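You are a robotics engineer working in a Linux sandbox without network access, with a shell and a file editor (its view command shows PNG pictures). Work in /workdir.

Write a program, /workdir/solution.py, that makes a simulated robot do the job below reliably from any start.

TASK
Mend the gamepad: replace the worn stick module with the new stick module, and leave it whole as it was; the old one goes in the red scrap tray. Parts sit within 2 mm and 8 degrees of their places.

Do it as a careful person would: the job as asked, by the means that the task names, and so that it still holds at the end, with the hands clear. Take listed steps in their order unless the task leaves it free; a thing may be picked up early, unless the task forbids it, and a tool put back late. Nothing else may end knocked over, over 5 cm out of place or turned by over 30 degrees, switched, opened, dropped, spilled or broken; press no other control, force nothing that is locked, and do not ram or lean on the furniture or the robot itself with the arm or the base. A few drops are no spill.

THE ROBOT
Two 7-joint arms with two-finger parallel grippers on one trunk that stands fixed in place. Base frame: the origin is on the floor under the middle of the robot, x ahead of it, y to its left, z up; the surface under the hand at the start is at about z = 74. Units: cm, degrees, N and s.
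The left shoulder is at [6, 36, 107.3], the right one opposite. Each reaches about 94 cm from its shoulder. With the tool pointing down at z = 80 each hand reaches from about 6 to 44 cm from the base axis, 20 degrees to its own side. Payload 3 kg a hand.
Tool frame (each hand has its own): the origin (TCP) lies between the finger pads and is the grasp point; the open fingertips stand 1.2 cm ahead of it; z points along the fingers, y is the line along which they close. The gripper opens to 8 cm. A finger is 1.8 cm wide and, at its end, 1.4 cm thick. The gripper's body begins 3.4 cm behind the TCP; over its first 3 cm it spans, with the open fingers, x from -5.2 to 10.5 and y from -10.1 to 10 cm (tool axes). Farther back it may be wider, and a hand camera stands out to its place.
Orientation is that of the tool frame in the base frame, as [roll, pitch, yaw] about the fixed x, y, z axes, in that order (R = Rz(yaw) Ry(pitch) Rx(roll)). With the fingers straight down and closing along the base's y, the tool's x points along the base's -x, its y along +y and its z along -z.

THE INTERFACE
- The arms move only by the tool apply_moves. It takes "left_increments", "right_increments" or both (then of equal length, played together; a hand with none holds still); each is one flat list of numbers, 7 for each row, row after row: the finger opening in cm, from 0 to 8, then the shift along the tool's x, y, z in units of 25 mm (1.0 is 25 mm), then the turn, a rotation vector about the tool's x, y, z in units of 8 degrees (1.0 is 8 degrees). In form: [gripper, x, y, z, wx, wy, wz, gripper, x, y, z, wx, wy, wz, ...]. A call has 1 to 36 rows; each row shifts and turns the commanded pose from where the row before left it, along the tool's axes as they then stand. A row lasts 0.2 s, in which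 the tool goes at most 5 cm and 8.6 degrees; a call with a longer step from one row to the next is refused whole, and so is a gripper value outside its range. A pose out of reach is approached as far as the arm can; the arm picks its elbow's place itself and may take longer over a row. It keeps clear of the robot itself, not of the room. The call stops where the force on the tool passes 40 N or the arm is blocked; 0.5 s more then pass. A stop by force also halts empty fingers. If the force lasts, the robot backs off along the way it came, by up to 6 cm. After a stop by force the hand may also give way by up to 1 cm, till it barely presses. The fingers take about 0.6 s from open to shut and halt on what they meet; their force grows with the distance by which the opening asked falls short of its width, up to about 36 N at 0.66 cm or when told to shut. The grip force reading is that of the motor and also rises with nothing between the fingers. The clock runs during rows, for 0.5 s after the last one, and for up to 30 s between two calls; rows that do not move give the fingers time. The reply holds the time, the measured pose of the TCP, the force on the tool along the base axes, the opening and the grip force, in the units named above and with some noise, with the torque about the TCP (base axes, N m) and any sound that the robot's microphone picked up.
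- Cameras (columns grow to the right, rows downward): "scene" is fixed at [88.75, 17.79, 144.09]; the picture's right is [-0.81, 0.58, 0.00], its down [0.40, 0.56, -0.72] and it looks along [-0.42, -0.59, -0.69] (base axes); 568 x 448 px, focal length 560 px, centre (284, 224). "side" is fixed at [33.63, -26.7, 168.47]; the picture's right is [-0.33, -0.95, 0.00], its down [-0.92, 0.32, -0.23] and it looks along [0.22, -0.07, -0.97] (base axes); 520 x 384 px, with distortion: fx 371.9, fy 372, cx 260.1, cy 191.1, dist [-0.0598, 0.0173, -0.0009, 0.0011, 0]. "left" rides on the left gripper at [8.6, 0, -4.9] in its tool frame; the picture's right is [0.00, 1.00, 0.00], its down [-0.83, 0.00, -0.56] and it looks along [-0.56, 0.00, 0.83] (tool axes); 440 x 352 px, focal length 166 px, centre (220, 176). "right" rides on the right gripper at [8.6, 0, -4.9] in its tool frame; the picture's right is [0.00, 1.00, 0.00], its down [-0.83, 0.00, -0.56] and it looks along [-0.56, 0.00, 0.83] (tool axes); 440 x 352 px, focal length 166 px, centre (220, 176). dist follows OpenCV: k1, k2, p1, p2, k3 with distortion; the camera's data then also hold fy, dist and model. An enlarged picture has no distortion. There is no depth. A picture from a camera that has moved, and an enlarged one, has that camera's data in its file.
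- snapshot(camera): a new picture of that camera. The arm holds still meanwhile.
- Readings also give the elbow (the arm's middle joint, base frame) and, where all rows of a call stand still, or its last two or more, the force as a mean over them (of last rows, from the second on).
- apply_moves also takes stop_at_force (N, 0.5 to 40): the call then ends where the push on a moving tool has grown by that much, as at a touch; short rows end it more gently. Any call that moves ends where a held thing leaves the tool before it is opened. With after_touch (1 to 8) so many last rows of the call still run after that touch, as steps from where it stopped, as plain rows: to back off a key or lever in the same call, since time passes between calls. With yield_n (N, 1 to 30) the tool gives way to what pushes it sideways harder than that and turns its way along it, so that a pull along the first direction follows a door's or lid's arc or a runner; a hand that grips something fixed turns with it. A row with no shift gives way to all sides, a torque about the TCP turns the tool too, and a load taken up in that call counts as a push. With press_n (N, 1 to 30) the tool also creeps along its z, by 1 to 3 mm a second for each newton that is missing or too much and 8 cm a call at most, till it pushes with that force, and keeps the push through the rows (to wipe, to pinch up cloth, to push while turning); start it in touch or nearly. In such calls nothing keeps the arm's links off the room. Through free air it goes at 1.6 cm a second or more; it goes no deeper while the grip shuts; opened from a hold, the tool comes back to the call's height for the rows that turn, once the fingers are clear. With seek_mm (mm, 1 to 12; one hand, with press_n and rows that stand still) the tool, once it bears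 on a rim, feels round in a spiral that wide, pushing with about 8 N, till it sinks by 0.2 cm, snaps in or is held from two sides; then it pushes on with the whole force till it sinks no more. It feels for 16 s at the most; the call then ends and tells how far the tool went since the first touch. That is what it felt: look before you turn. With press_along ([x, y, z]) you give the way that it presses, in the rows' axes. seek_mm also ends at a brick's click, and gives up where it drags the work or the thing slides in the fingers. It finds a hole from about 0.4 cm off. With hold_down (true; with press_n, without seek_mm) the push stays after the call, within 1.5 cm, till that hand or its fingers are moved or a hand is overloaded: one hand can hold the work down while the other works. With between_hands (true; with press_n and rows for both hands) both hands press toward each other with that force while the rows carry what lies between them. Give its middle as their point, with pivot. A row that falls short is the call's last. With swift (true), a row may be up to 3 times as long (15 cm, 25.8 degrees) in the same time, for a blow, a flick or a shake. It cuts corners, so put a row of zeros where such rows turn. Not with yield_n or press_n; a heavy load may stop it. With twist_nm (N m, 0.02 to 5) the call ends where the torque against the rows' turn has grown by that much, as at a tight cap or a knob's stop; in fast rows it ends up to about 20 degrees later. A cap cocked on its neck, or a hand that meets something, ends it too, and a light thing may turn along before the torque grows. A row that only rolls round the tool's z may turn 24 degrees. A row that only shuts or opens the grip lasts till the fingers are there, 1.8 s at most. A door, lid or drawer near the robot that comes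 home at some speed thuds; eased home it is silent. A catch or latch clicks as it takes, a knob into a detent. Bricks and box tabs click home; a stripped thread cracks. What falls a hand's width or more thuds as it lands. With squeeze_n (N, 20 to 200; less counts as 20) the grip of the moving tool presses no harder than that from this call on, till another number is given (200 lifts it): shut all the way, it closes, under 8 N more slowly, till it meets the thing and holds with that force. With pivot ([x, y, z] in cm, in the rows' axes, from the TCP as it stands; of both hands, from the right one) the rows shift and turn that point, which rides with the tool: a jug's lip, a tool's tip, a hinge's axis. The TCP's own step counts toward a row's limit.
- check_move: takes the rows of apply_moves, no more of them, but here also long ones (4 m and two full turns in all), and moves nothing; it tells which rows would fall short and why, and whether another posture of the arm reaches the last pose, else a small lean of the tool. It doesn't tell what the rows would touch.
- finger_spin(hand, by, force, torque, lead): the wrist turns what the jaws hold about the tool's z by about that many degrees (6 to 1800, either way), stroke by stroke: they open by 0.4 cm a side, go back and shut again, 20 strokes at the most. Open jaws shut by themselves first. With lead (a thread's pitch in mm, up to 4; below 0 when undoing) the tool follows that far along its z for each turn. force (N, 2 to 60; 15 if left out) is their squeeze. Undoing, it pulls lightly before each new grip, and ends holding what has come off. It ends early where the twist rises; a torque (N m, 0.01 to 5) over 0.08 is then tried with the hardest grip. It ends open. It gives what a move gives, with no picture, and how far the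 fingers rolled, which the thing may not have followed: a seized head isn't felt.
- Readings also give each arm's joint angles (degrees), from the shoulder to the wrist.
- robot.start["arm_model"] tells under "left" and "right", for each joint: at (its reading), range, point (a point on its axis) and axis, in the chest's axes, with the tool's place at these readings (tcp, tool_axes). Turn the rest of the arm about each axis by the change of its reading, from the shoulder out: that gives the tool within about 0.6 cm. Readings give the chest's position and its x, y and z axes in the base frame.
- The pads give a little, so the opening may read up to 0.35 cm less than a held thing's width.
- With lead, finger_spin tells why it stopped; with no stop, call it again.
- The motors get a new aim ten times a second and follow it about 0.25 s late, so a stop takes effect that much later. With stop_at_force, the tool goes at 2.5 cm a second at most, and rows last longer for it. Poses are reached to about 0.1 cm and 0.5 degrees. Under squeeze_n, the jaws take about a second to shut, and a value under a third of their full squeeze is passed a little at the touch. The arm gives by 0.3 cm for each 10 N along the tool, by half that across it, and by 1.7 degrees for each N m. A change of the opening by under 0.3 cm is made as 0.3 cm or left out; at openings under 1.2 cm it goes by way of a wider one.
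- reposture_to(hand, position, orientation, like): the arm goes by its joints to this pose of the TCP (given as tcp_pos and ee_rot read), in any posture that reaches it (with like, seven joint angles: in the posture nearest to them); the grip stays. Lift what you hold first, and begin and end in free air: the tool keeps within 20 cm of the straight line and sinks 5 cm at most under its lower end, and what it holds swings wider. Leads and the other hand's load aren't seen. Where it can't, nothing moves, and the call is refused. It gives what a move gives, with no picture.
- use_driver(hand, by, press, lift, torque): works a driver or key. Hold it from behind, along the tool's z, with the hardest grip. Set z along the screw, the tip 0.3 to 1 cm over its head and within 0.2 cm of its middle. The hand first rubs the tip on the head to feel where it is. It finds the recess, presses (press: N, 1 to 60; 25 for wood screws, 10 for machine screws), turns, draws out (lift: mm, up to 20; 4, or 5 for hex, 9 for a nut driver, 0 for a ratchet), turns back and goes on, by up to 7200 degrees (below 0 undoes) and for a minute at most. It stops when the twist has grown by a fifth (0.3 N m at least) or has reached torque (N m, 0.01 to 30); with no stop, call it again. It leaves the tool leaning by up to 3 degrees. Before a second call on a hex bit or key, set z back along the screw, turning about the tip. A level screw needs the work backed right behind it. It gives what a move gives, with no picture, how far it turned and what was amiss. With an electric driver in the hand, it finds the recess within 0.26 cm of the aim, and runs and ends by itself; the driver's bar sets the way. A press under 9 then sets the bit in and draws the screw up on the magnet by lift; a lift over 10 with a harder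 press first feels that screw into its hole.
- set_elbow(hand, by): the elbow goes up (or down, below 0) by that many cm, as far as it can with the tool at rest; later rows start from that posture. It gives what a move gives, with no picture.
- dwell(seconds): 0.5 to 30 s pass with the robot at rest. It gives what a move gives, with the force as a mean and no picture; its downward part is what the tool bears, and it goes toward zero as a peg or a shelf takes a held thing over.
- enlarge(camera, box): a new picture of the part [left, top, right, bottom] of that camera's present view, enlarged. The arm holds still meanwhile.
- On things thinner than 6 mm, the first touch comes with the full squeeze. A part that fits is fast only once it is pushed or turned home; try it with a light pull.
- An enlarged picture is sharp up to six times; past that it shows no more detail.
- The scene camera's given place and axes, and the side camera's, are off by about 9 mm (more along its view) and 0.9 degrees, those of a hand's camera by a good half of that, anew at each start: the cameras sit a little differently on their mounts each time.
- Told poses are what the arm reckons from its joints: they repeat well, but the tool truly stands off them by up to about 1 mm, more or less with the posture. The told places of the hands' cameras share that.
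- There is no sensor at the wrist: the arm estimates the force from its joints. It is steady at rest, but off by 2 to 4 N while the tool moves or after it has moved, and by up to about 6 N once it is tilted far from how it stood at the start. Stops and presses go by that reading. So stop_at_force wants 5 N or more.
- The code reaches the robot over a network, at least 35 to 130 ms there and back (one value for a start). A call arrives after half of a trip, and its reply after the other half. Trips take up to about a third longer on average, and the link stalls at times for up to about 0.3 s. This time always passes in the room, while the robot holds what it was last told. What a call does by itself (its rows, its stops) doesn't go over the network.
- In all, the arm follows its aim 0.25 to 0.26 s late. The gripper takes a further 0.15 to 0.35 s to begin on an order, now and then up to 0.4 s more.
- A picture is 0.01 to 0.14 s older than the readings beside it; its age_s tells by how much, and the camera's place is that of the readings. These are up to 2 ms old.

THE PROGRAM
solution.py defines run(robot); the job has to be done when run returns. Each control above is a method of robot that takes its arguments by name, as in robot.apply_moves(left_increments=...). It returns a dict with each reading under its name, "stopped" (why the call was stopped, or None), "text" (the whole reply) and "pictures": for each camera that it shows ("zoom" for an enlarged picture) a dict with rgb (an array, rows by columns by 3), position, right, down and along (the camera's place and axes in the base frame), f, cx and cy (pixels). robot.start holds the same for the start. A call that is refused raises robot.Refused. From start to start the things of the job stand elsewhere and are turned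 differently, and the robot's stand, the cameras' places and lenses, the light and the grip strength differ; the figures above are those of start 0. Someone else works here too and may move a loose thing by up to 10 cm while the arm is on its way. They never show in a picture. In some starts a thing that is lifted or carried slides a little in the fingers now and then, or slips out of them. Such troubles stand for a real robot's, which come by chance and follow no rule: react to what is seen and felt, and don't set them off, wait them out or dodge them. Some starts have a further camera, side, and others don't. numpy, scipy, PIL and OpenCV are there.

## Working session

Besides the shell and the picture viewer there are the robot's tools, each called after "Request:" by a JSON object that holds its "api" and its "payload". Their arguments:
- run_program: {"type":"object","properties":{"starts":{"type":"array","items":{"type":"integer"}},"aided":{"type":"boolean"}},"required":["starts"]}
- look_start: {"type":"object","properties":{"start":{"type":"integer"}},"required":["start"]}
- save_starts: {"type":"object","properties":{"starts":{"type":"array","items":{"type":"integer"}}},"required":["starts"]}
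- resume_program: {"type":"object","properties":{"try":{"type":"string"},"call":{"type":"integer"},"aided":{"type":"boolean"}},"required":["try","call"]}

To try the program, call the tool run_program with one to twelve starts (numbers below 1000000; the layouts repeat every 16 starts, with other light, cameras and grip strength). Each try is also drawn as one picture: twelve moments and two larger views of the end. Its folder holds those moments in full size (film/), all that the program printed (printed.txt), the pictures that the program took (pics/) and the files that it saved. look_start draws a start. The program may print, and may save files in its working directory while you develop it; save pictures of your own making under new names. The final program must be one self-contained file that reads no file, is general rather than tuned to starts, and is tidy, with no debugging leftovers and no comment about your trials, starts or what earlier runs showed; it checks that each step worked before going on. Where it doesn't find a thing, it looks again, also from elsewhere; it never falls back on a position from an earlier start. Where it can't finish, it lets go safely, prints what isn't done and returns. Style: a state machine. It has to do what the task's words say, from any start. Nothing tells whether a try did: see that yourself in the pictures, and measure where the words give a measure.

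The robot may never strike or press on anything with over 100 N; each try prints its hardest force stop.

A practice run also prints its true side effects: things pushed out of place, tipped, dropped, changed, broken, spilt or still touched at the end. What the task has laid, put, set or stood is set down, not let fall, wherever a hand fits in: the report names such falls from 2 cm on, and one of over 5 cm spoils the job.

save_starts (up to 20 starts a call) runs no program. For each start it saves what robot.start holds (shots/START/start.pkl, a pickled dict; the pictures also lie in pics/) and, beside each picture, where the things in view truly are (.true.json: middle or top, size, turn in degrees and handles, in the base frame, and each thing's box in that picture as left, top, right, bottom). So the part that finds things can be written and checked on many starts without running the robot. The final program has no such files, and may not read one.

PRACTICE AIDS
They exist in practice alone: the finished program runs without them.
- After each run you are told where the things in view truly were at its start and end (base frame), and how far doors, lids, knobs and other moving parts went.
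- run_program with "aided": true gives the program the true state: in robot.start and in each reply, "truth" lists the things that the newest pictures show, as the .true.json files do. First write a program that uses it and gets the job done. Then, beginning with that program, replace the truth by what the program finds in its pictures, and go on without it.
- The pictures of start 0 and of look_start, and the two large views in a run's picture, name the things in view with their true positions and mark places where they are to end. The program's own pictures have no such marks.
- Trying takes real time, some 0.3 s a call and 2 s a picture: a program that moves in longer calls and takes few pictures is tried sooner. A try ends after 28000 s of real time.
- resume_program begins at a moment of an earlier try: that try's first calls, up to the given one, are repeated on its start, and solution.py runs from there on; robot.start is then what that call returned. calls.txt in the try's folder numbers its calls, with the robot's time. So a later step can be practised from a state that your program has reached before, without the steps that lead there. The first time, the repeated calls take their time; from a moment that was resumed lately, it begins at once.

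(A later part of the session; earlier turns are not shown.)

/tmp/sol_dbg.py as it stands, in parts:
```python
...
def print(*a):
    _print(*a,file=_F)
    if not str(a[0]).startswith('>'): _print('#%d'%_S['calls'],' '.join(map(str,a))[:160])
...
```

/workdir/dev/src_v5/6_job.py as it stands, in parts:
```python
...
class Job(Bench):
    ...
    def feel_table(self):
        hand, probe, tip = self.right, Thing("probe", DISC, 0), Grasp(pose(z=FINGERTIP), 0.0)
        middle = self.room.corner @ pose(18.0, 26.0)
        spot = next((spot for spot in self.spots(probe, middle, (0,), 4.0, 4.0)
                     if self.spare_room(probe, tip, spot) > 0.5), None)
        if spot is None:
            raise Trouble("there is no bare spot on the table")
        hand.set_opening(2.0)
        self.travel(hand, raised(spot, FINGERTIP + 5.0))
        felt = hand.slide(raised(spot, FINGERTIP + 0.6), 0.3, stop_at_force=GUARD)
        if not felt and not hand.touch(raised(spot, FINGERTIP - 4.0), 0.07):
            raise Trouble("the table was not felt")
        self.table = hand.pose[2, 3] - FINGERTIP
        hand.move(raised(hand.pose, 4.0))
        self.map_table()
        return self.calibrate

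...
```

```bash
cd /workdir; cat dev/debug.py | head -120; ls runs/136_start332 runs/128_start312
```

```text
# ---- debug tail
import time as _t
np.set_printoptions(precision=2,suppress=True,linewidth=220)
_S=dict(n=0,job=None,elbow=99,truth=None,calls=0)
def _p(T): return '(%.2f %.2f %.2f y%.1f t%.1f)'%(*T[:3,3],yaw_of(T),np.degrees(np.arccos(np.clip(T[2,2],-1,1))))
_F=open('log.txt','w',buffering=1); _print=print
def _log(*a): _print('  ',*a,file=_F)
def print(*a):
    _print(*a,file=_F)
    if not str(a[0]).startswith('>'): _print('#%d'%_S['calls'],' '.join(map(str,a))[:160])
_TN={'gamepad':('gamepad shell',(0,-2.0)),'faceplate':('faceplate',(0,0)),'holder':('pink parts',(0,0)),'scrap tray':('red scrap',(0,0)),'right cap':('thumb cap',(0,0)),'left cap':('thumb cap',(0,0)),'direction disc':('direction',(0,0)),'new module':('stick module',(0,0)),'worn module':('worn stick',(0,0))}
def _true(thing,T):
    if not _S['truth']: return ''
    n,o=_TN[thing.name]; mid={'faceplate':.62,'direction disc':.44}.get(thing.name,1.4 if 'module' in thing.name else .85)
    p=apply(T,[*o,mid]); c=[t for t in _S['truth'] if t['name'].startswith(n) and t.get('centre')]
    if not c: return 'T-'
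    t=min(c,key=lambda t:np.linalg.norm(np.array(t['centre'])-p)); e=np.array(t['centre'])-p
    return 'T%s y%s t%s'%(e.round(1),t.get('yaw'),t.get('tilt'))
_call=Link.call
def _call2(self,control,**k):
    j=_S['job']
    if FAULT and j and control=='apply_moves' and 'right_increments' in k and j.right.load and j.right.load is not j.pad and j.right.opening==0 and 'press_n' not in k and 'stop_at_force' not in k and _S.get('faults',0)<2 and j.lost is None:
        rng=_S.setdefault('rng',np.random.default_rng(int(abs(j.pad_origin[0,3])*1000)%9973+int(FAULT*1000)))
        rows=np.array(k['right_increments']).reshape(-1,7)
        if np.abs(rows[:,1:]).sum()>0.3 and rng.random()<FAULT:
            i=rng.integers(0,len(rows)); rows=np.vstack([rows,np.zeros((4,7))])[:i+4][:36]; i=min(i,32); rows[i:,0]=min(8,j.right.width+1.2)
            _S['faults']=_S.get('faults',0)+1; print('FAULT',j.right.load.name,_p(j.right.load.pose),'pad',_p(j.pad.pose))
            self.robot.apply_moves(right_increments=rows.ravel().tolist()); _S['calls']+=1
            k['right_increments']=[0.0]*7*6
    r=_call(self,control,**k); _S['calls']+=1
    if r.get('truth'): _S['truth']=r['truth']
    if j and j.room is not None: _S['elbow']=min(_S['elbow'],self.readings['right_elbow'][1]-j.room.wall)
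    for l in r['text'].split('\n'):
        if 'leant' in l or 'blocked' in l: print('LEAN',control,l[:90],np.round(r['right_elbow']),np.round(r['left_elbow']))
    if control=="reposture_to" and VERBOSE>1: _log("REPOST",np.round(r["right_elbow"]).astype(int),np.round(r["right_joint angles"]).astype(int))
    if control=='apply_moves':
        side='left' if 'left_increments' in k else 'right'
        h=[l for l in r['text'].split('\n') if not l.startswith(('left_','right_','chest','clock','left j','right j','stops so'))]
        hard=[l for l in h if l.startswith('hardest')]; h=[l for l in h if not l.startswith('hardest')]
        if hard and hard!=_S.get('hard'): _S['hard']=hard; print('HARD',hard[0])
        if VERBOSE>1 or ((h or 'press_n' in k) and VERBOSE):
            _log('#%d'%_S['calls'],side[0],r[side+'_tcp_pos'],r[side+'_ee_rot'],'F',r[side+'_force'],'w',r[side+'_width'],'E',np.round(r[side+'_elbow']).astype(int),np.round(r[side+'_joint angles']).astype(int) if VERBOSE>1 else '',{a:b for a,b in k.items() if a in('press_n','seek_mm')},' | '.join(h).replace('the force on the tool changed by as much as was asked','TOUCH').split('; the commanded')[0][:230])
    return r
Link.call=_call2
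_fit=Eye.fit
def _fit2(self,thing,views,*a,**k):
    T0=thing.pose; T,sup=_fit(self,thing,views,*a,**k)
    if k.get('reach')==0.2 or (a and (a[0] is ANYHOW or a[0] is ON_TABLE)): return T,sup
    _S['n']+=1; v=views[-1]; im=cv2.resize(np.clip(v.rgb*1.25,0,255).astype('u1'),None,fx=2,fy=2,interpolation=cv2.INTER_CUBIC)
    try:
        P,N,C,O=v.outline(thing.solids(T),k.get('others',())); P[0]; sp=v.project(P); sc=v.focal/v.in_camera(P)[:,2]
        sh,cl=v.edges(sp,N,C,max(2.5,0.09*sc.mean()))
        for p,a,b in zip(sp,np.abs(sh/sc),cl): cv2.circle(im,(int(round(2*p[0]+.5)),int(round(2*p[1]+.5))),1,(255,0,0) if b<=0.4 else (255,255,0) if a>0.07 else (0,255,0),-1)
    except Exception as e: pass
    cv2.imwrite('f%03d_%s.jpg'%(_S['n'],thing.name.replace(' ','_')),im[...,::-1])
    d=inverse(T0)@T
    if VERBOSE: _log('f%d'%_S['n'],'HAND' if isinstance(thing.host,Hand) else 'fit',thing.name,_p(T),'d',d[:3,3],turn_between(T0,T).round(1),' '.join('%s %.2f'%(getattr(o,'name',o)[:5],s) for o,s in sup.items()),_true(thing,T),self.mount if k.get('calibrate') else '')
    return T,sup
Eye.fit=_fit2
_loc=Eye.locate
def _loc2(self,thing,views,points,table):
    t0=_t.process_time(); T,s=_loc(self,thing,views,points,table); ims=[]
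    for v in views:
        im=np.clip(v.rgb*1.25,0,255).astype('u1')
        for p in v.project(v.outline(thing.solids(T))[0]): cv2.circle(im,(int(round(p[0])),int(round(p[1]))),1,(0,255,0),-1)
        ims.append(im)
    _S['n']+=1; cv2.imwrite('f%03d_locate.jpg'%_S['n'],np.hstack(ims)[...,::-1])
    _log('f%d'%_S['n'],'LOCATE',thing.name,np.array(points),_p(T),'%.2f'%s,_true(thing,T),'cpu %.0f'%(_t.process_time()-t0))
    return T,s
Eye.locate=_loc2
_gr=Bench.grip
def _gr2(self,thing,grasp):
    if self.lost: _log('GRIP',np.round(self.right.reading('joint angles')).astype(int),thing.name,'hand',_p(thing.pose@grasp.at),'rel',_p(grasp.at),'w',grasp.width,'spare %.2f'%self.spare_room(thing,grasp,thing.pose))
    return _gr(self,thing,grasp)
Bench.grip=_gr2
_bl=Eye.blobs
def _bl2(self,*a):
    r=_bl(self,*a); _log('blobs',*r); return r
Eye.blobs=_bl2
def _wrap(name):
    f=getattr(Job,name)
    def g(self):
        _S['job']=self
        if name not in('survey','feel_table','choose'): _save(self,name)
        if name=='recover' and self.right.load and not self.right.holds() and _S['truth']: print('LOST',self.right.load.name,_p(self.right.load.pose),'pad',_p(self.pad.pose))
        if name!='choose' and (name!='take_stock' or VERBOSE): print('>',name,self.part.name if self.part else '','#%d'%_S['calls'],'t%.0f'%self.link.readings['clock'],'elb %.0f'%_S['elbow'])
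        return f(self)
    g.__name__=name; setattr(Job,name,g)
for _n in 'survey feel_table calibrate take_stock choose move_pad return_pad tell_worn take_off park scrap take_up fit inspect recover seek rescue uncover make_room drag withdraw'.split(): _wrap(_n)

import pickle as _pk, sys as _sys, types as _ty, os as _os
_CONST=dict(SHELL=SHELL,PLATE=PLATE,DISC=DISC,CAP=CAP,HOLDER=HOLDER,TRAY=TRAY)
_G=globals()
def _reg():
    m=_ty.ModuleType(Job.__module__); m.__dict__.update(_G); _sys.modules[Job.__module__]=m
def _save(job,name):
    if not CKPT: return
    class P(_pk.Pickler):
        def persistent_id(s,o):
            if o is job.link.robot: return 'robot'
            if o is job.survey_views and name!='calibrate': return 'empty'
            if o is job.link.readings: return 'readings'
            for k,v in _CONST.items():
                if o is v: return k
    _reg()
    import gzip
    with gzip.open('ck_%03d.pkl'%_S['calls'],'wb',compresslevel=1) as f: P(f).dump((job,name,_S['n']))
def _old(job):
    job.link.still=False; job.__dict__.setdefault('felt',[]); job.__dict__.setdefault('moved_away',[]); job.plate=job.covers[-1]
    if hasattr(job,'grasp'): job.right.grasp=job.grasp; job.left.grasp=None; job.lost=None; del job.grasp; job.covers[-1].grasps=make_plate().grasps
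def _load(robot,path):
    class U(_pk.Unpickler):
        def persistent_load(s,k): return robot if k=='robot' else [] if k=='empty' else dict(robot.start) if k=='readings' else _CONST[k]
    _reg(); import gzip
    job,name,_S['n']=U(gzip.open(path,'rb')).load(); _old(job); name={'choose':'take_stock'}.get(name,name); _S['calls']=int(path[-7:-4]); _S['job']=job
    return job,name
def truth(job,*names):
    r=job.link.call('snapshot',camera='scene')
runs/128_start312:
calls.txt
film
film.png
pics
printed.txt
solution.py

runs/136_start332:
calls.txt
ck_035.pkl
ck_073.pkl
ck_081.pkl
ck_105.pkl
ck_114.pkl
ck_134.pkl
ck_145.pkl
ck_153.pkl
ck_171.pkl
ck_180.pkl
ck_187.pkl
ck_222.pkl
ck_235.pkl
ck_251.pkl
ck_277.pkl
ck_292.pkl
ck_306.pkl
ck_315.pkl
ck_322.pkl
ck_352.pkl
ck_370.pkl
ck_382.pkl
ck_402.pkl
ck_404.pkl
ck_407.pkl
ck_448.pkl
ck_470.pkl
ck_506.pkl
ck_520.pkl
ck_544.pkl
ck_552.pkl
ck_570.pkl
ck_573.pkl
ck_577.pkl
ck_616.pkl
ck_631.pkl
ck_651.pkl
ck_660.pkl
ck_681.pkl
ck_701.pkl
ck_709.pkl
ck_725.pkl
ck_744.pkl
ck_751.pkl
ck_769.pkl
ck_789.pkl
ck_797.pkl
ck_818.pkl
ck_826.pkl
ck_846.pkl
f001_gamepad.jpg
f002_gamepad.jpg
f003_gamepad.jpg
f004_gamepad.jpg
f005_gamepad.jpg
f006_gamepad.jpg
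f007_gamepad.jpg
f008_gamepad.jpg
f009_gamepad.jpg
f010_right_cap.jpg
f011_right_cap.jpg
f012_gamepad.jpg
f013_left_cap.jpg
f014_left_cap.jpg
f015_gamepad.jpg
f016_direction_disc.jpg
f017_direction_disc.jpg
f018_direction_disc.jpg
f019_direction_disc.jpg
f020_direction_disc.jpg
f021_direction_disc.jpg
f022_gamepad.jpg
f023_faceplate.jpg
f024_faceplate.jpg
f025_faceplate.jpg
f026_faceplate.jpg
f027_faceplate.jpg
f028_faceplate.jpg
f029_gamepad.jpg
f030_gamepad.jpg
f031_scrap_tray.jpg
f032_scrap_tray.jpg
f033_holder.jpg
f034_gamepad.jpg
f035_holder.jpg
f036_scrap_tray.jpg
f037_right_cap.jpg
f038_left_cap.jpg
f039_direction_disc.jpg
f040_faceplate.jpg
f041_gamepad.jpg
f042_holder.jpg
f043_scrap_tray.jpg
f044_right_cap.jpg
f045_left_cap.jpg
f046_direction_disc.jpg
f047_faceplate.jpg
f048_locate.jpg
f049_gamepad.jpg
f050_holder.jpg
f051_scrap_tray.jpg
f052_right_cap.jpg
f053_left_cap.jpg
f054_direction_disc.jpg
f055_faceplate.jpg
f056_gamepad.jpg
f057_holder.jpg
f058_scrap_tray.jpg
f059_right_cap.jpg
f060_left_cap.jpg
f061_direction_disc.jpg
f062_faceplate.jpg
f063_locate.jpg
f064_new_module.jpg
f065_gamepad.jpg
f066_new_module.jpg
f067_new_module.jpg
f068_gamepad.jpg
f069_faceplate.jpg
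f070_gamepad.jpg
f071_holder.jpg
f072_scrap_tray.jpg
f073_right_cap.jpg
f074_left_cap.jpg
f075_direction_disc.jpg
f076_gamepad.jpg
f077_holder.jpg
f078_scrap_tray.jpg
f079_right_cap.jpg
f080_left_cap.jpg
f081_direction_disc.jpg
f082_locate.jpg
f083_faceplate.jpg
f084_gamepad.jpg
f085_faceplate.jpg
f086_gamepad.jpg
f087_direction_disc.jpg
f088_gamepad.jpg
f089_direction_disc.jpg
f090_gamepad.jpg
f091_left_cap.jpg
f092_gamepad.jpg
f093_left_cap.jpg
f094_gamepad.jpg
f095_right_cap.jpg
f096_gamepad.jpg
f097_right_cap.jpg
f098_gamepad.jpg
f099_gamepad.jpg
f100_gamepad.jpg
f101_scrap_tray.jpg
f102_gamepad.jpg
film
film.png
log.txt
pics
printed.txt
solution.py
```

```bash
cd /workdir; for f in runs/*/log.txt; do awk '/^> feel_table/{f=1;next} /^> /{f=0} f&&/stopped in row/{sub(/.*\{\} /,""); print FILENAME, $0}' $f; done | awk '{k=($0~/40 N/)?"40N":"soft"; c[k]++; if(k=="40N")print} END{for(k in c)print k,c[k]}' | cut -c1-200; echo; for f in runs/13[0-6]*/log.txt runs/12*/log.txt; do awk '/^> feel_table/{f=1;next} /^> /{f=0} f&&/stopped in row/{print FILENAME, $0}' $f; done | cut -c1-220 | head -40; cat runs/136_start332/printed.txt
```

```text
runs/041_start41/log.txt stopped in row 12 (right hand): the force on the tool passed its limit at 40 N (the readings are from after the stop)
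runs/111_start125/log.txt stopped in row 11 (right hand): the force on the tool passed its limit at 40 N (the readings are from after the stop)
runs/136_start332/log.txt stopped in row 12 (right hand): the force on the tool passed its limit at 40 N (the readings are from after the stop)
runs/136_start335/log.txt stopped in row 11 (right hand): the force on the tool passed its limit at 40 N (the readings are from after the stop)
soft 132
40N 4

runs/136_start330/log.txt    #30 r [60.37, -30.95, 75.24] [-180.0, -0.1, -179.9] F [1.4, -0.7, 0.9] w 2.01 E [ 30 -31 129]  {} stopped in row 14 (right hand): TOUCH
runs/136_start331/log.txt    #30 r [51.51, -26.99, 75.24] [-180.0, 0.0, -179.9] F [-0.7, -0.1, 1.1] w 1.99 E [ 27 -30 132]  {} stopped in row 11 (right hand): TOUCH
runs/136_start332/log.txt    #34 r [35.06, -21.95, 75.23] [180.0, -0.2, -179.7] F [1.4, -0.3, 0.2] w 2.0 E [ 22 -28 135]  {} stopped in row 12 (right hand): the force on the tool passed its limit at 40 N (the readings ar
runs/136_start333/log.txt    #32 r [36.04, -20.49, 75.27] [-179.9, -0.1, 179.9] F [1.4, -1.3, 1.4] w 2.01 E [ 22 -28 135]  {} stopped in row 13 (right hand): TOUCH
runs/136_start334/log.txt    #32 r [51.77, -32.48, 75.23] [-179.8, 0.1, 179.9] F [-0.3, -0.2, 0.5] w 2.01 E [ 27 -34 132]  {} stopped in row 11 (right hand): TOUCH
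runs/136_start335/log.txt    #33 r [40.26, -26.0, 75.21] [179.9, 0.0, -179.9] F [-0.9, 0.3, 2.1] w 1.98 E [ 24 -31 134]  {} stopped in row 11 (right hand): the force on the tool passed its limit at 40 N (the readings are
runs/136_start336/log.txt    #35 r [44.23, -40.03, 75.25] [-179.9, 0.0, -179.9] F [0.1, 1.4, -0.4] w 2.0 E [ 25 -37 134]  {} stopped in row 12 (right hand): TOUCH
runs/136_start337/log.txt    #32 r [48.52, -29.92, 75.17] [-180.0, 0.1, -179.9] F [-0.6, 1.6, 1.4] w 2.05 E [ 26 -31 133]  {} stopped in row 14 (right hand): TOUCH
runs/136_start338/log.txt    #33 r [46.47, -27.52, 75.21] [179.8, 0.0, -179.8] F [-1.9, 0.4, 2.3] w 2.0 E [ 25 -31 133]  {} stopped in row 12 (right hand): TOUCH
runs/136_start339/log.txt    #30 r [57.08, -32.51, 75.3] [-179.9, 0.2, -179.8] F [-1.6, 1.6, 0.5] w 2.0 E [ 29 -31 130]  {} stopped in row 13 (right hand): TOUCH
runs/136_start340/log.txt    #34 r [38.23, -26.94, 75.2] [-179.9, -0.1, -179.9] F [1.2, -1.6, 2.9] w 1.95 E [ 23 -31 135]  {} stopped in row 14 (right hand): TOUCH
runs/136_start341/log.txt    #30 r [56.23, -35.0, 75.23] [-180.0, -0.1, -179.8] F [1.3, -0.6, 0.0] w 1.96 E [ 29 -33 130]  {} stopped in row 12 (right hand): TOUCH
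runs/124_start15011/log.txt    #22 r [56.98, -32.92, 75.26] [-179.9, 0.0, 179.9] F [1.6, -0.7, 1.6] w 1.99 E [ 29 -32 130]  {} stopped in row 13 (right hand): TOUCH
runs/124_start15013/log.txt    #22 r [57.07, -35.48, 75.21] [-179.8, 0.2, 179.7] F [-2.0, -0.8, 1.5] w 2.0 E [ 29 -34 130]  {} stopped in row 12 (right hand): TOUCH
runs/124_start15015/log.txt    #25 r [45.77, -38.46, 75.21] [179.9, 0.1, 179.9] F [0.0, 0.4, -0.6] w 1.96 E [ 25 -36 133]  {} stopped in row 13 (right hand): TOUCH
runs/124_start15017/log.txt    #25 r [39.77, -37.48, 75.22] [-179.9, 0.2, -179.9] F [1.8, 0.1, 0.2] w 1.98 E [ 24 -36 135]  {} stopped in row 12 (right hand): TOUCH
runs/124_start25026/log.txt    #23 r [47.23, -27.02, 75.23] [179.8, 0.2, 179.9] F [-2.2, 0.3, 0.8] w 2.03 E [ 26 -31 133]  {} stopped in row 13 (right hand): TOUCH
runs/124_start25028/log.txt    #24 r [38.96, -25.52, 75.21] [-180.0, 0.1, -180.0] F [0.1, 0.3, -1.5] w 2.04 E [ 23 -30 134]  {} stopped in row 15 (right hand): TOUCH
runs/124_start25031/log.txt    #24 r [46.85, -40.94, 75.21] [-180.0, -0.1, -179.7] F [0.4, -2.8, 0.3] w 2.0 E [ 26 -37 133]  {} stopped in row 14 (right hand): TOUCH
runs/124_start25033/log.txt    #26 r [39.97, -37.47, 75.28] [-180.0, 0.1, 180.0] F [0.9, -0.6, -1.1] w 2.0 E [ 24 -36 135]  {} stopped in row 13 (right hand): TOUCH
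runs/124_start5003/log.txt    #22 r [49.84, -25.48, 75.25] [179.8, 0.1, -180.0] F [0.4, -0.1, 0.3] w 1.99 E [ 26 -30 132]  {} stopped in row 13 (right hand): TOUCH
runs/124_start5005/log.txt    #24 r [37.95, -19.97, 75.25] [-179.9, 0.1, 180.0] F [-0.3, -0.3, 0.4] w 1.94 E [ 22 -28 134]  {} stopped in row 13 (right hand): TOUCH
runs/124_start5007/log.txt    #24 r [42.48, -26.01, 75.23] [179.9, 0.0, -179.8] F [0.6, 1.6, 1.4] w 2.02 E [ 24 -31 134]  {} stopped in row 13 (right hand): TOUCH
runs/124_start5009/log.txt    #23 r [48.27, -30.0, 75.24] [179.8, 0.0, 180.0] F [-1.2, -1.7, -0.5] w 2.05 E [ 26 -32 133]  {} stopped in row 14 (right hand): TOUCH
runs/129_start319/log.txt    #33 r [40.3, -27.43, 75.29] [179.9, 0.0, 180.0] F [0.7, 0.5, 2.5] w 2.05 E [ 24 -31 134]  {} stopped in row 12 (right hand): TOUCH
#402 FAULT new module (48.11 -5.42 75.83 y-118.6 t0.0) pad (55.18 -27.34 74.03 y-91.3 t0.0)
#404 fit: the new module has slipped
#404 LOST new module (48.08 -5.43 77.05 y-118.6 t0.0) pad (55.18 -27.34 74.03 y-91.3 t0.0)
#571 FAULT faceplate (37.08 -16.84 79.07 y-0.9 t0.1) pad (55.03 -27.21 74.03 y-91.6 t0.0)
#573 fit: the faceplate has slipped
#573 LOST faceplate (43.28 -17.56 79.11 y-32.5 t0.0) pad (55.03 -27.21 74.03 y-91.6 t0.0)
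end; elbow gap 16; cpu 50
```

```bash
cd /workdir; cat > solution.py <<'EOF'
import numpy as np
def run(robot):
    print(robot.start["right_tcp_pos"], robot.start["right_force"])
    z0 = robot.start["right_tcp_pos"][2]
    for step in (0.07, 0.07, 0.07, 0.07, 0.07, 0.07, 0.04, 0.04, 0.04, 0.04, 0.04, 0.04, 0.12, 0.12, 0.12, 0.12):
        r = robot.apply_moves(right_increments=[2.0,0,0,step/2.5,0,0,0]*36, stop_at_force=7.0)
        print(step, r["right_tcp_pos"][2], [l[:110] for l in r["text"].split("\n") if l.startswith(("stop","hard"))])
        dz = z0 + np.random.uniform(-0.05, 0.05) - r["right_tcp_pos"][2]
        r = robot.apply_moves(right_increments=[2.0,0,0,-dz/2.5,0,0,0]+[2.0,0,0,0,0,0,0])
EOF
```

```text
(no output)
```

Request:
{"api": "resume_program", "payload": {"try": "136_start332", "call": 33}}

```text
start 332: the program ran to its end; ended at 110 s after 32 calls; force stops 2, the hardest at 40 N; side effects: none; picture: runs/137_start332/film.png
truly, at the start (base frame, cm): gamepad shell middle [59.3, -24.1, 75.9], turned -97.0 degrees; stick module middle [48.1, -5.4, 76.0], turned -119.0 degrees; faceplate middle [61.3, -24.3, 76.8], turned -97.0 degrees; thumb cap middle [60.6, -22.3, 78.1], turned -97.0 degrees; thumb cap middle [60.2, -26.1, 78.1], turned -97.0 degrees; direction disc middle [62.4, -19.6, 77.7], turned -97.0 degrees; red scrap tray top [42.9, -28.2, 74.4], turned -121.0 degrees; blue plug middle [47.4, 7.4, 74.6], turned -90.0 degrees; blue plug middle [47.4, 2.6, 74.6], turned -90.0 degrees; red scrap tray middle [42.9, -28.2, 75.0], turned 59.0 degrees; orange plug middle [47.4, 13.6, 74.5], turned -90.0 degrees; pink parts holder middle [48.1, -5.4, 74.5], turned -119.0 degrees; blue lead middle [36.2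, 5.0, 74.3]; orange plug middle [47.4, 18.4, 74.5], turned -90.0 degrees; orange lead middle [36.2, 16.0, 74.3]; green plug middle [47.7, 24.6, 74.6], turned -90.0 degrees
truly, at the end (base frame, cm): gamepad shell middle [59.3, -24.1, 75.9], turned -97.0 degrees; stick module middle [48.1, -5.4, 76.0], turned -119.0 degrees; faceplate middle [61.3, -24.3, 76.8], turned -97.0 degrees; thumb cap middle [60.6, -22.3, 78.1], turned -97.0 degrees; thumb cap middle [60.2, -26.1, 78.1], turned -97.0 degrees; direction disc middle [62.4, -19.6, 77.7], turned -97.0 degrees; red scrap tray top [42.9, -28.2, 74.4], turned -121.0 degrees; red scrap tray middle [42.9, -28.2, 75.0], turned 59.0 degrees; pink parts holder middle [48.1, -5.4, 74.5], turned -119.0 degrees; blue lead middle [36.2, 5.0, 74.3]; blue plug middle [47.4, 2.6, 74.6], turned -90.0 degrees; blue plug middle [47.4, 7.4, 74.6], turned -90.0 degrees; green lead middle [36.2, 27.0, 74.3]; orange lead middle [36.2, 16.0, 74.3]; green plug middle [47.7, 29.4, 74.6], turned -90.0 degrees; orange plug middle [47.4, 13.6, 74.5], turned -90.0 degrees
fter th']
0.07 75.25 ['stops so far: 2, the hardest at 40 N', 'stopped in row 12 (right hand): the force on the tool passed its limit at 40 N (the readings are from after th']
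0.07 75.25 ['stops so far: 2, the hardest at 40 N', 'stopped in row 10 (right hand): the force on the tool changed by as much as was asked; the commanded pose now ']
0.07 75.25 ['stops so far: 2, the hardest at 40 N', 'stopped in row 10 (right hand): the force on the tool changed by as much as was asked; the commanded pose now ']
0.07 75.23 ['stops so far: 2, the hardest at 40 N', 'stopped in row 13 (right hand): the force on the tool changed by as much as was asked; the commanded pose now ']
0.07 75.23 ['stops so far: 2, the hardest at 40 N', 'stopped in row 13 (right hand): the force on the tool changed by as much as was asked; the commanded pose now ']
0.04 75.26 ['stops so far: 2, the hardest at 40 N', 'stopped in row 17 (right hand): the force on the tool changed by as much as was asked; the commanded pose now ']
0.04 75.24 ['stops so far: 2, the hardest at 40 N', 'stopped in row 17 (right hand): the force on the tool changed by as much as was asked; the commanded pose now ']
0.04 75.25 ['stops so far: 2, the hardest at 40 N', 'stopped in row 20 (right hand): the force on the tool changed by as much as was asked; the commanded pose now ']
0.04 75.24 ['stops so far: 2, the hardest at 40 N', 'stopped in row 21 (right hand): the force on the tool changed by as much as was asked; the commanded pose now ']
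0.04 75.25 ['stops so far: 2, the hardest at 40 N', 'stopped in row 21 (right hand): the force on the tool changed by as much as was asked; the commanded pose now ']
0.04 75.23 ['stops so far: 2, the hardest at 40 N', 'stopped in row 22 (right hand): the force on the tool changed by as much as was asked; the commanded pose now ']
0.12 75.24 ['stops so far: 2, the hardest at 40 N', 'stopped in row 7 (right hand): the force on the tool changed by as much as was asked; the commanded pose now l']
0.12 75.23 ['stops so far: 2, the hardest at 40 N', 'stopped in row 7 (right hand): the force on the tool changed by as much as was asked; the commanded pose now l']
0.12 75.25 ['stops so far: 2, the hardest at 40 N', 'stopped in row 8 (right hand): the force on the tool changed by as much as was asked; the commanded pose now l']
0.12 75.24 ['stops so far: 2, the hardest at 40 N', 'stopped in row 8 (right hand): the force on the tool changed by as much as was asked; the commanded pose now l']
```

```bash
cd /workdir; cat > solution.py <<'EOF'
import numpy as np, collections
def run(robot):
    z0 = robot.start["right_tcp_pos"][2]
    rng=np.random.default_rng(1); C=collections.defaultdict(list)
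    for i in range(200):
        step=(0.03,0.05,0.07,0.12,0.2)[i%5]
        r = robot.apply_moves(right_increments=[2.0,0,0,step/2.5,0,0,0]*36, stop_at_force=7.0)
        C[step].append(('H' if 'limit' in (r["stopped"] or '') else '.' if r["stopped"] else '-'))
        dz = z0 + rng.uniform(-0.1, 0.05) - r["right_tcp_pos"][2]
        r = robot.apply_moves(right_increments=[2.0,0,0,-dz/2.5,0,0,0]+[2.0,0,0,0,0,0,0])
    for k,v in C.items(): print(k,''.join(v))
EOF
```

```text
(no output)
```

Request:
{"api": "resume_program", "payload": {"try": "136_start332", "call": 33}}

```text
start 332: the program ran to its end; ended at 870 s after 400 calls; force stops 27, the hardest at 40 N; side effects: none; picture: runs/138_start332/film.png
truly, at the start (base frame, cm): gamepad shell middle [59.3, -24.1, 75.9], turned -97.0 degrees; stick module middle [48.1, -5.4, 76.0], turned -119.0 degrees; faceplate middle [61.3, -24.3, 76.8], turned -97.0 degrees; thumb cap middle [60.6, -22.3, 78.1], turned -97.0 degrees; thumb cap middle [60.2, -26.1, 78.1], turned -97.0 degrees; direction disc middle [62.4, -19.6, 77.7], turned -97.0 degrees; red scrap tray top [42.9, -28.2, 74.4], turned -121.0 degrees; blue plug middle [47.4, 7.4, 74.6], turned -90.0 degrees; blue plug middle [47.4, 2.6, 74.6], turned -90.0 degrees; red scrap tray middle [42.9, -28.2, 75.0], turned 59.0 degrees; orange plug middle [47.4, 13.6, 74.5], turned -90.0 degrees; pink parts holder middle [48.1, -5.4, 74.5], turned -119.0 degrees; blue lead middle [36.2, 5.0, 74.3]; orange plug middle [47.4, 18.4, 74.5], turned -90.0 degrees; orange lead middle [36.2, 16.0, 74.3]; green plug middle [47.7, 24.6, 74.6], turned -90.0 degrees
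truly, at the end (base frame, cm): gamepad shell middle [59.3, -24.1, 75.9], turned -97.0 degrees; stick module middle [48.1, -5.4, 76.0], turned -119.0 degrees; faceplate middle [61.3, -24.3, 76.8], turned -97.0 degrees; thumb cap middle [60.6, -22.3, 78.1], turned -97.0 degrees; thumb cap middle [60.2, -26.1, 78.1], turned -97.0 degrees; direction disc middle [62.4, -19.6, 77.7], turned -97.0 degrees; red scrap tray top [42.9, -28.2, 74.4], turned -121.0 degrees; red scrap tray middle [42.9, -28.2, 75.0], turned 59.0 degrees; pink parts holder middle [48.1, -5.4, 74.5], turned -119.0 degrees; blue lead middle [36.2, 5.0, 74.3]; blue plug middle [47.4, 2.6, 74.6], turned -90.0 degrees; blue plug middle [47.4, 7.4, 74.6], turned -90.0 degrees; green lead middle [36.2, 27.0, 74.3]; lens brush middle [37.0, 49.0, 78.4], turned -90.0 degrees; orange lead middle [36.2, 16.0, 74.3]; green plug middle [47.7, 29.4, 74.6], turned -90.0 degrees
0.03 H..................H......H.............
0.05 ......H.............H.............H.....
0.07 .H........H..............HHH............
0.12 ..H...H..H...H.........H..H...H....H.H..
0.2 ...........H......H.HH.H.......HH.......
```

```bash
cd /workdir; cat > solution.py <<'EOF'
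import numpy as np, collections
def run(robot):
    z0 = robot.start["right_tcp_pos"][2]
    rng=np.random.default_rng(2); C=collections.defaultdict(list); Z=collections.defaultdict(list)
    for i in range(200):
        mode=((0.04,5.0),(0.07,5.0),(0.04,7.0),('press',5.0),('press',8.0))[i%5]
        if mode[0]=='press':
            r = robot.apply_moves(right_increments=[2.0,0,0,0,0,0,0]*10, press_n=mode[1])
        else:
            r = robot.apply_moves(right_increments=[2.0,0,0,mode[0]/2.5,0,0,0]*36, stop_at_force=mode[1])
        C[mode].append(('H' if 'limit' in (r["stopped"] or '') else '.' if r["stopped"] else '-'))
        Z[mode].append(r["right_tcp_pos"][2])
        dz = z0 + rng.uniform(-0.1, 0.05) - r["right_tcp_pos"][2]
        r = robot.apply_moves(right_increments=[2.0,0,0,-dz/2.5,0,0,0]+[2.0,0,0,0,0,0,0])
    for k,v in C.items(): print(k,''.join(v), np.round([np.min(Z[k]),np.mean(Z[k]),np.max(Z[k])],2))
EOF
```

```text
(no output)
```

Request:
{"api": "resume_program", "payload": {"try": "136_start332", "call": 33}}

```text
start 332: the program ran to its end; ended at 819 s after 400 calls; force stops 44, the hardest at 40 N; side effects: none; picture: runs/139_start332/film.png
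truly, at the start (base frame, cm): gamepad shell middle [59.3, -24.1, 75.9], turned -97.0 degrees; stick module middle [48.1, -5.4, 76.0], turned -119.0 degrees; faceplate middle [61.3, -24.3, 76.8], turned -97.0 degrees; thumb cap middle [60.6, -22.3, 78.1], turned -97.0 degrees; thumb cap middle [60.2, -26.1, 78.1], turned -97.0 degrees; direction disc middle [62.4, -19.6, 77.7], turned -97.0 degrees; red scrap tray top [42.9, -28.2, 74.4], turned -121.0 degrees; blue plug middle [47.4, 7.4, 74.6], turned -90.0 degrees; blue plug middle [47.4, 2.6, 74.6], turned -90.0 degrees; red scrap tray middle [42.9, -28.2, 75.0], turned 59.0 degrees; orange plug middle [47.4, 13.6, 74.5], turned -90.0 degrees; pink parts holder middle [48.1, -5.4, 74.5], turned -119.0 degrees; blue lead middle [36.2, 5.0, 74.3]; orange plug middle [47.4, 18.4, 74.5], turned -90.0 degrees; orange lead middle [36.2, 16.0, 74.3]; green plug middle [47.7, 24.6, 74.6], turned -90.0 degrees
truly, at the end (base frame, cm): gamepad shell middle [59.3, -24.1, 75.9], turned -97.0 degrees; stick module middle [48.1, -5.4, 76.0], turned -119.0 degrees; faceplate middle [61.3, -24.3, 76.8], turned -97.0 degrees; thumb cap middle [60.6, -22.3, 78.1], turned -97.0 degrees; thumb cap middle [60.2, -26.1, 78.1], turned -97.0 degrees; direction disc middle [62.4, -19.6, 77.7], turned -97.0 degrees; red scrap tray top [42.9, -28.2, 74.4], turned -121.0 degrees; red scrap tray middle [42.9, -28.2, 75.0], turned 59.0 degrees; pink parts holder middle [48.1, -5.4, 74.5], turned -119.0 degrees; blue lead middle [36.2, 5.0, 74.3]; blue plug middle [47.4, 2.6, 74.6], turned -90.0 degrees; blue plug middle [47.4, 7.4, 74.6], turned -90.0 degrees; green lead middle [36.2, 27.0, 74.3]; lens brush middle [37.0, 49.0,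 78.4], turned -90.0 degrees; orange lead middle [36.2, 16.0, 74.3]; green plug middle [47.7, 29.4, 74.6], turned -90.0 degrees
(0.04, 5.0) .....HH.H...H........HH.......H.H....... [75.21 75.24 75.33]
(0.07, 5.0) H..............H.......H......H......... [75.2  75.24 75.54]
(0.04, 7.0) ...........HH..H................H....... [75.22 75.24 75.26]
('press', 5.0) --H-H----H-H-H----H--------H-H----H-H--H [75.22 75.24 75.28]
('press', 8.0) ----H--H-H-HHHH-H----H--HH---H-HHH------ [75.21 75.24 75.31]
```

```bash
cd /workdir; sed -i 's/hand.touch(raised(spot, FINGERTIP - 4.0), 0.07)/hand.touch(raised(spot, FINGERTIP - 4.0), 0.05)/' dev/src/6_job.py; dev/build.sh final; cp solution.py dev/final_v5.py; awk 'length>100{print FILENAME": "FNR}' solution.py; grep -n "truth\|open(\|imwrite\|VERBOSE\|FAULT\|pickle" solution.py; grep -n "print(" solution.py; wc -l solution.py; head -40 solution.py; python -m pyflakes solution.py 2>&1 | head; cat dev/verdict.py
```

```text
1282:                print(f"{state.__name__}: {trouble}")
1288:            print("not done:", item)
1819 solution.py
"""Mend the gamepad: swap its worn stick module for the new one.

The right hand does the work and looks through its own camera; the left hand holds the pad down
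while a part is pulled. Every thing is a set of rounded prisms that is first found by its colours
and then fitted to the edges in a close picture. A state machine (class Job) takes the caps, the
disc, the faceplate and the worn module off, fits the new module and puts the rest back on.

Units are cm, degrees and N. Poses are 4 x 4 matrices with z up. A hand's pose has its origin at
the TCP, its y along the line on which the fingers close and its camera on the -x side.
"""
import contextlib
import copy
import itertools
import re

import cv2
import numpy as np
from scipy import ndimage
from scipy.spatial.transform import Rotation
from scipy.stats import theilslopes


class Trouble(Exception):
    """A step did not turn out as it should."""


# ------------------------------------------------------------------------------------------ poses

def pose(x=0.0, y=0.0, z=0.0, yaw=0.0, lean=0.0):
    """The pose at a point, turned by yaw; a lean above 0 tips its underside toward its x."""
    matrix = np.eye(4)
    matrix[:3, :3] = Rotation.from_euler("ZY", [yaw, -lean], degrees=True).as_matrix()
    matrix[:3, 3] = x, y, z
    return matrix


def twist(step):
    """The pose made of a shift and a rotation vector."""
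    matrix = pose(*step[:3])
    matrix[:3, :3] = Rotation.from_rotvec(step[3:], degrees=True).as_matrix()
python3.13: No module named pyflakes
"""stdin: one line a try: start | shell x y yaw | module | plate | cap | cap | disc | worn x y | tray x y"""
import sys,numpy as np
HOME=dict(module=(-1.9,-0.9),plate=(0,0),capL=(-1.9,-0.9),capR=(1.9,-0.9),disc=(-4.8,0.6))
def rot(a): a=np.radians(a); return np.array([[np.cos(a),-np.sin(a)],[np.sin(a),np.cos(a)]])
for line in sys.stdin:
    f=[np.array(x.split(),float) for x in line.split('|')]
    sh=f[1]; out=[]
    for (n,h),p in zip(HOME.items(),f[2:7]):
        extra={'plate':0}.get(n,0)
        want=sh[:2]+rot(sh[2])@(np.array(h)+[0,1.97])
        out.append((np.linalg.norm(p[:2]-want),abs((p[2]-sh[2]+180)%360-180)))
    o=np.array(out)
    print(int(f[0][0]),'worst mm %.1f'%(10*o[:,0].max()),'worst deg %.0f'%o[:,1].max(),'worn off tray middle cm %.1f'%np.linalg.norm(f[7]-f[8]))
```

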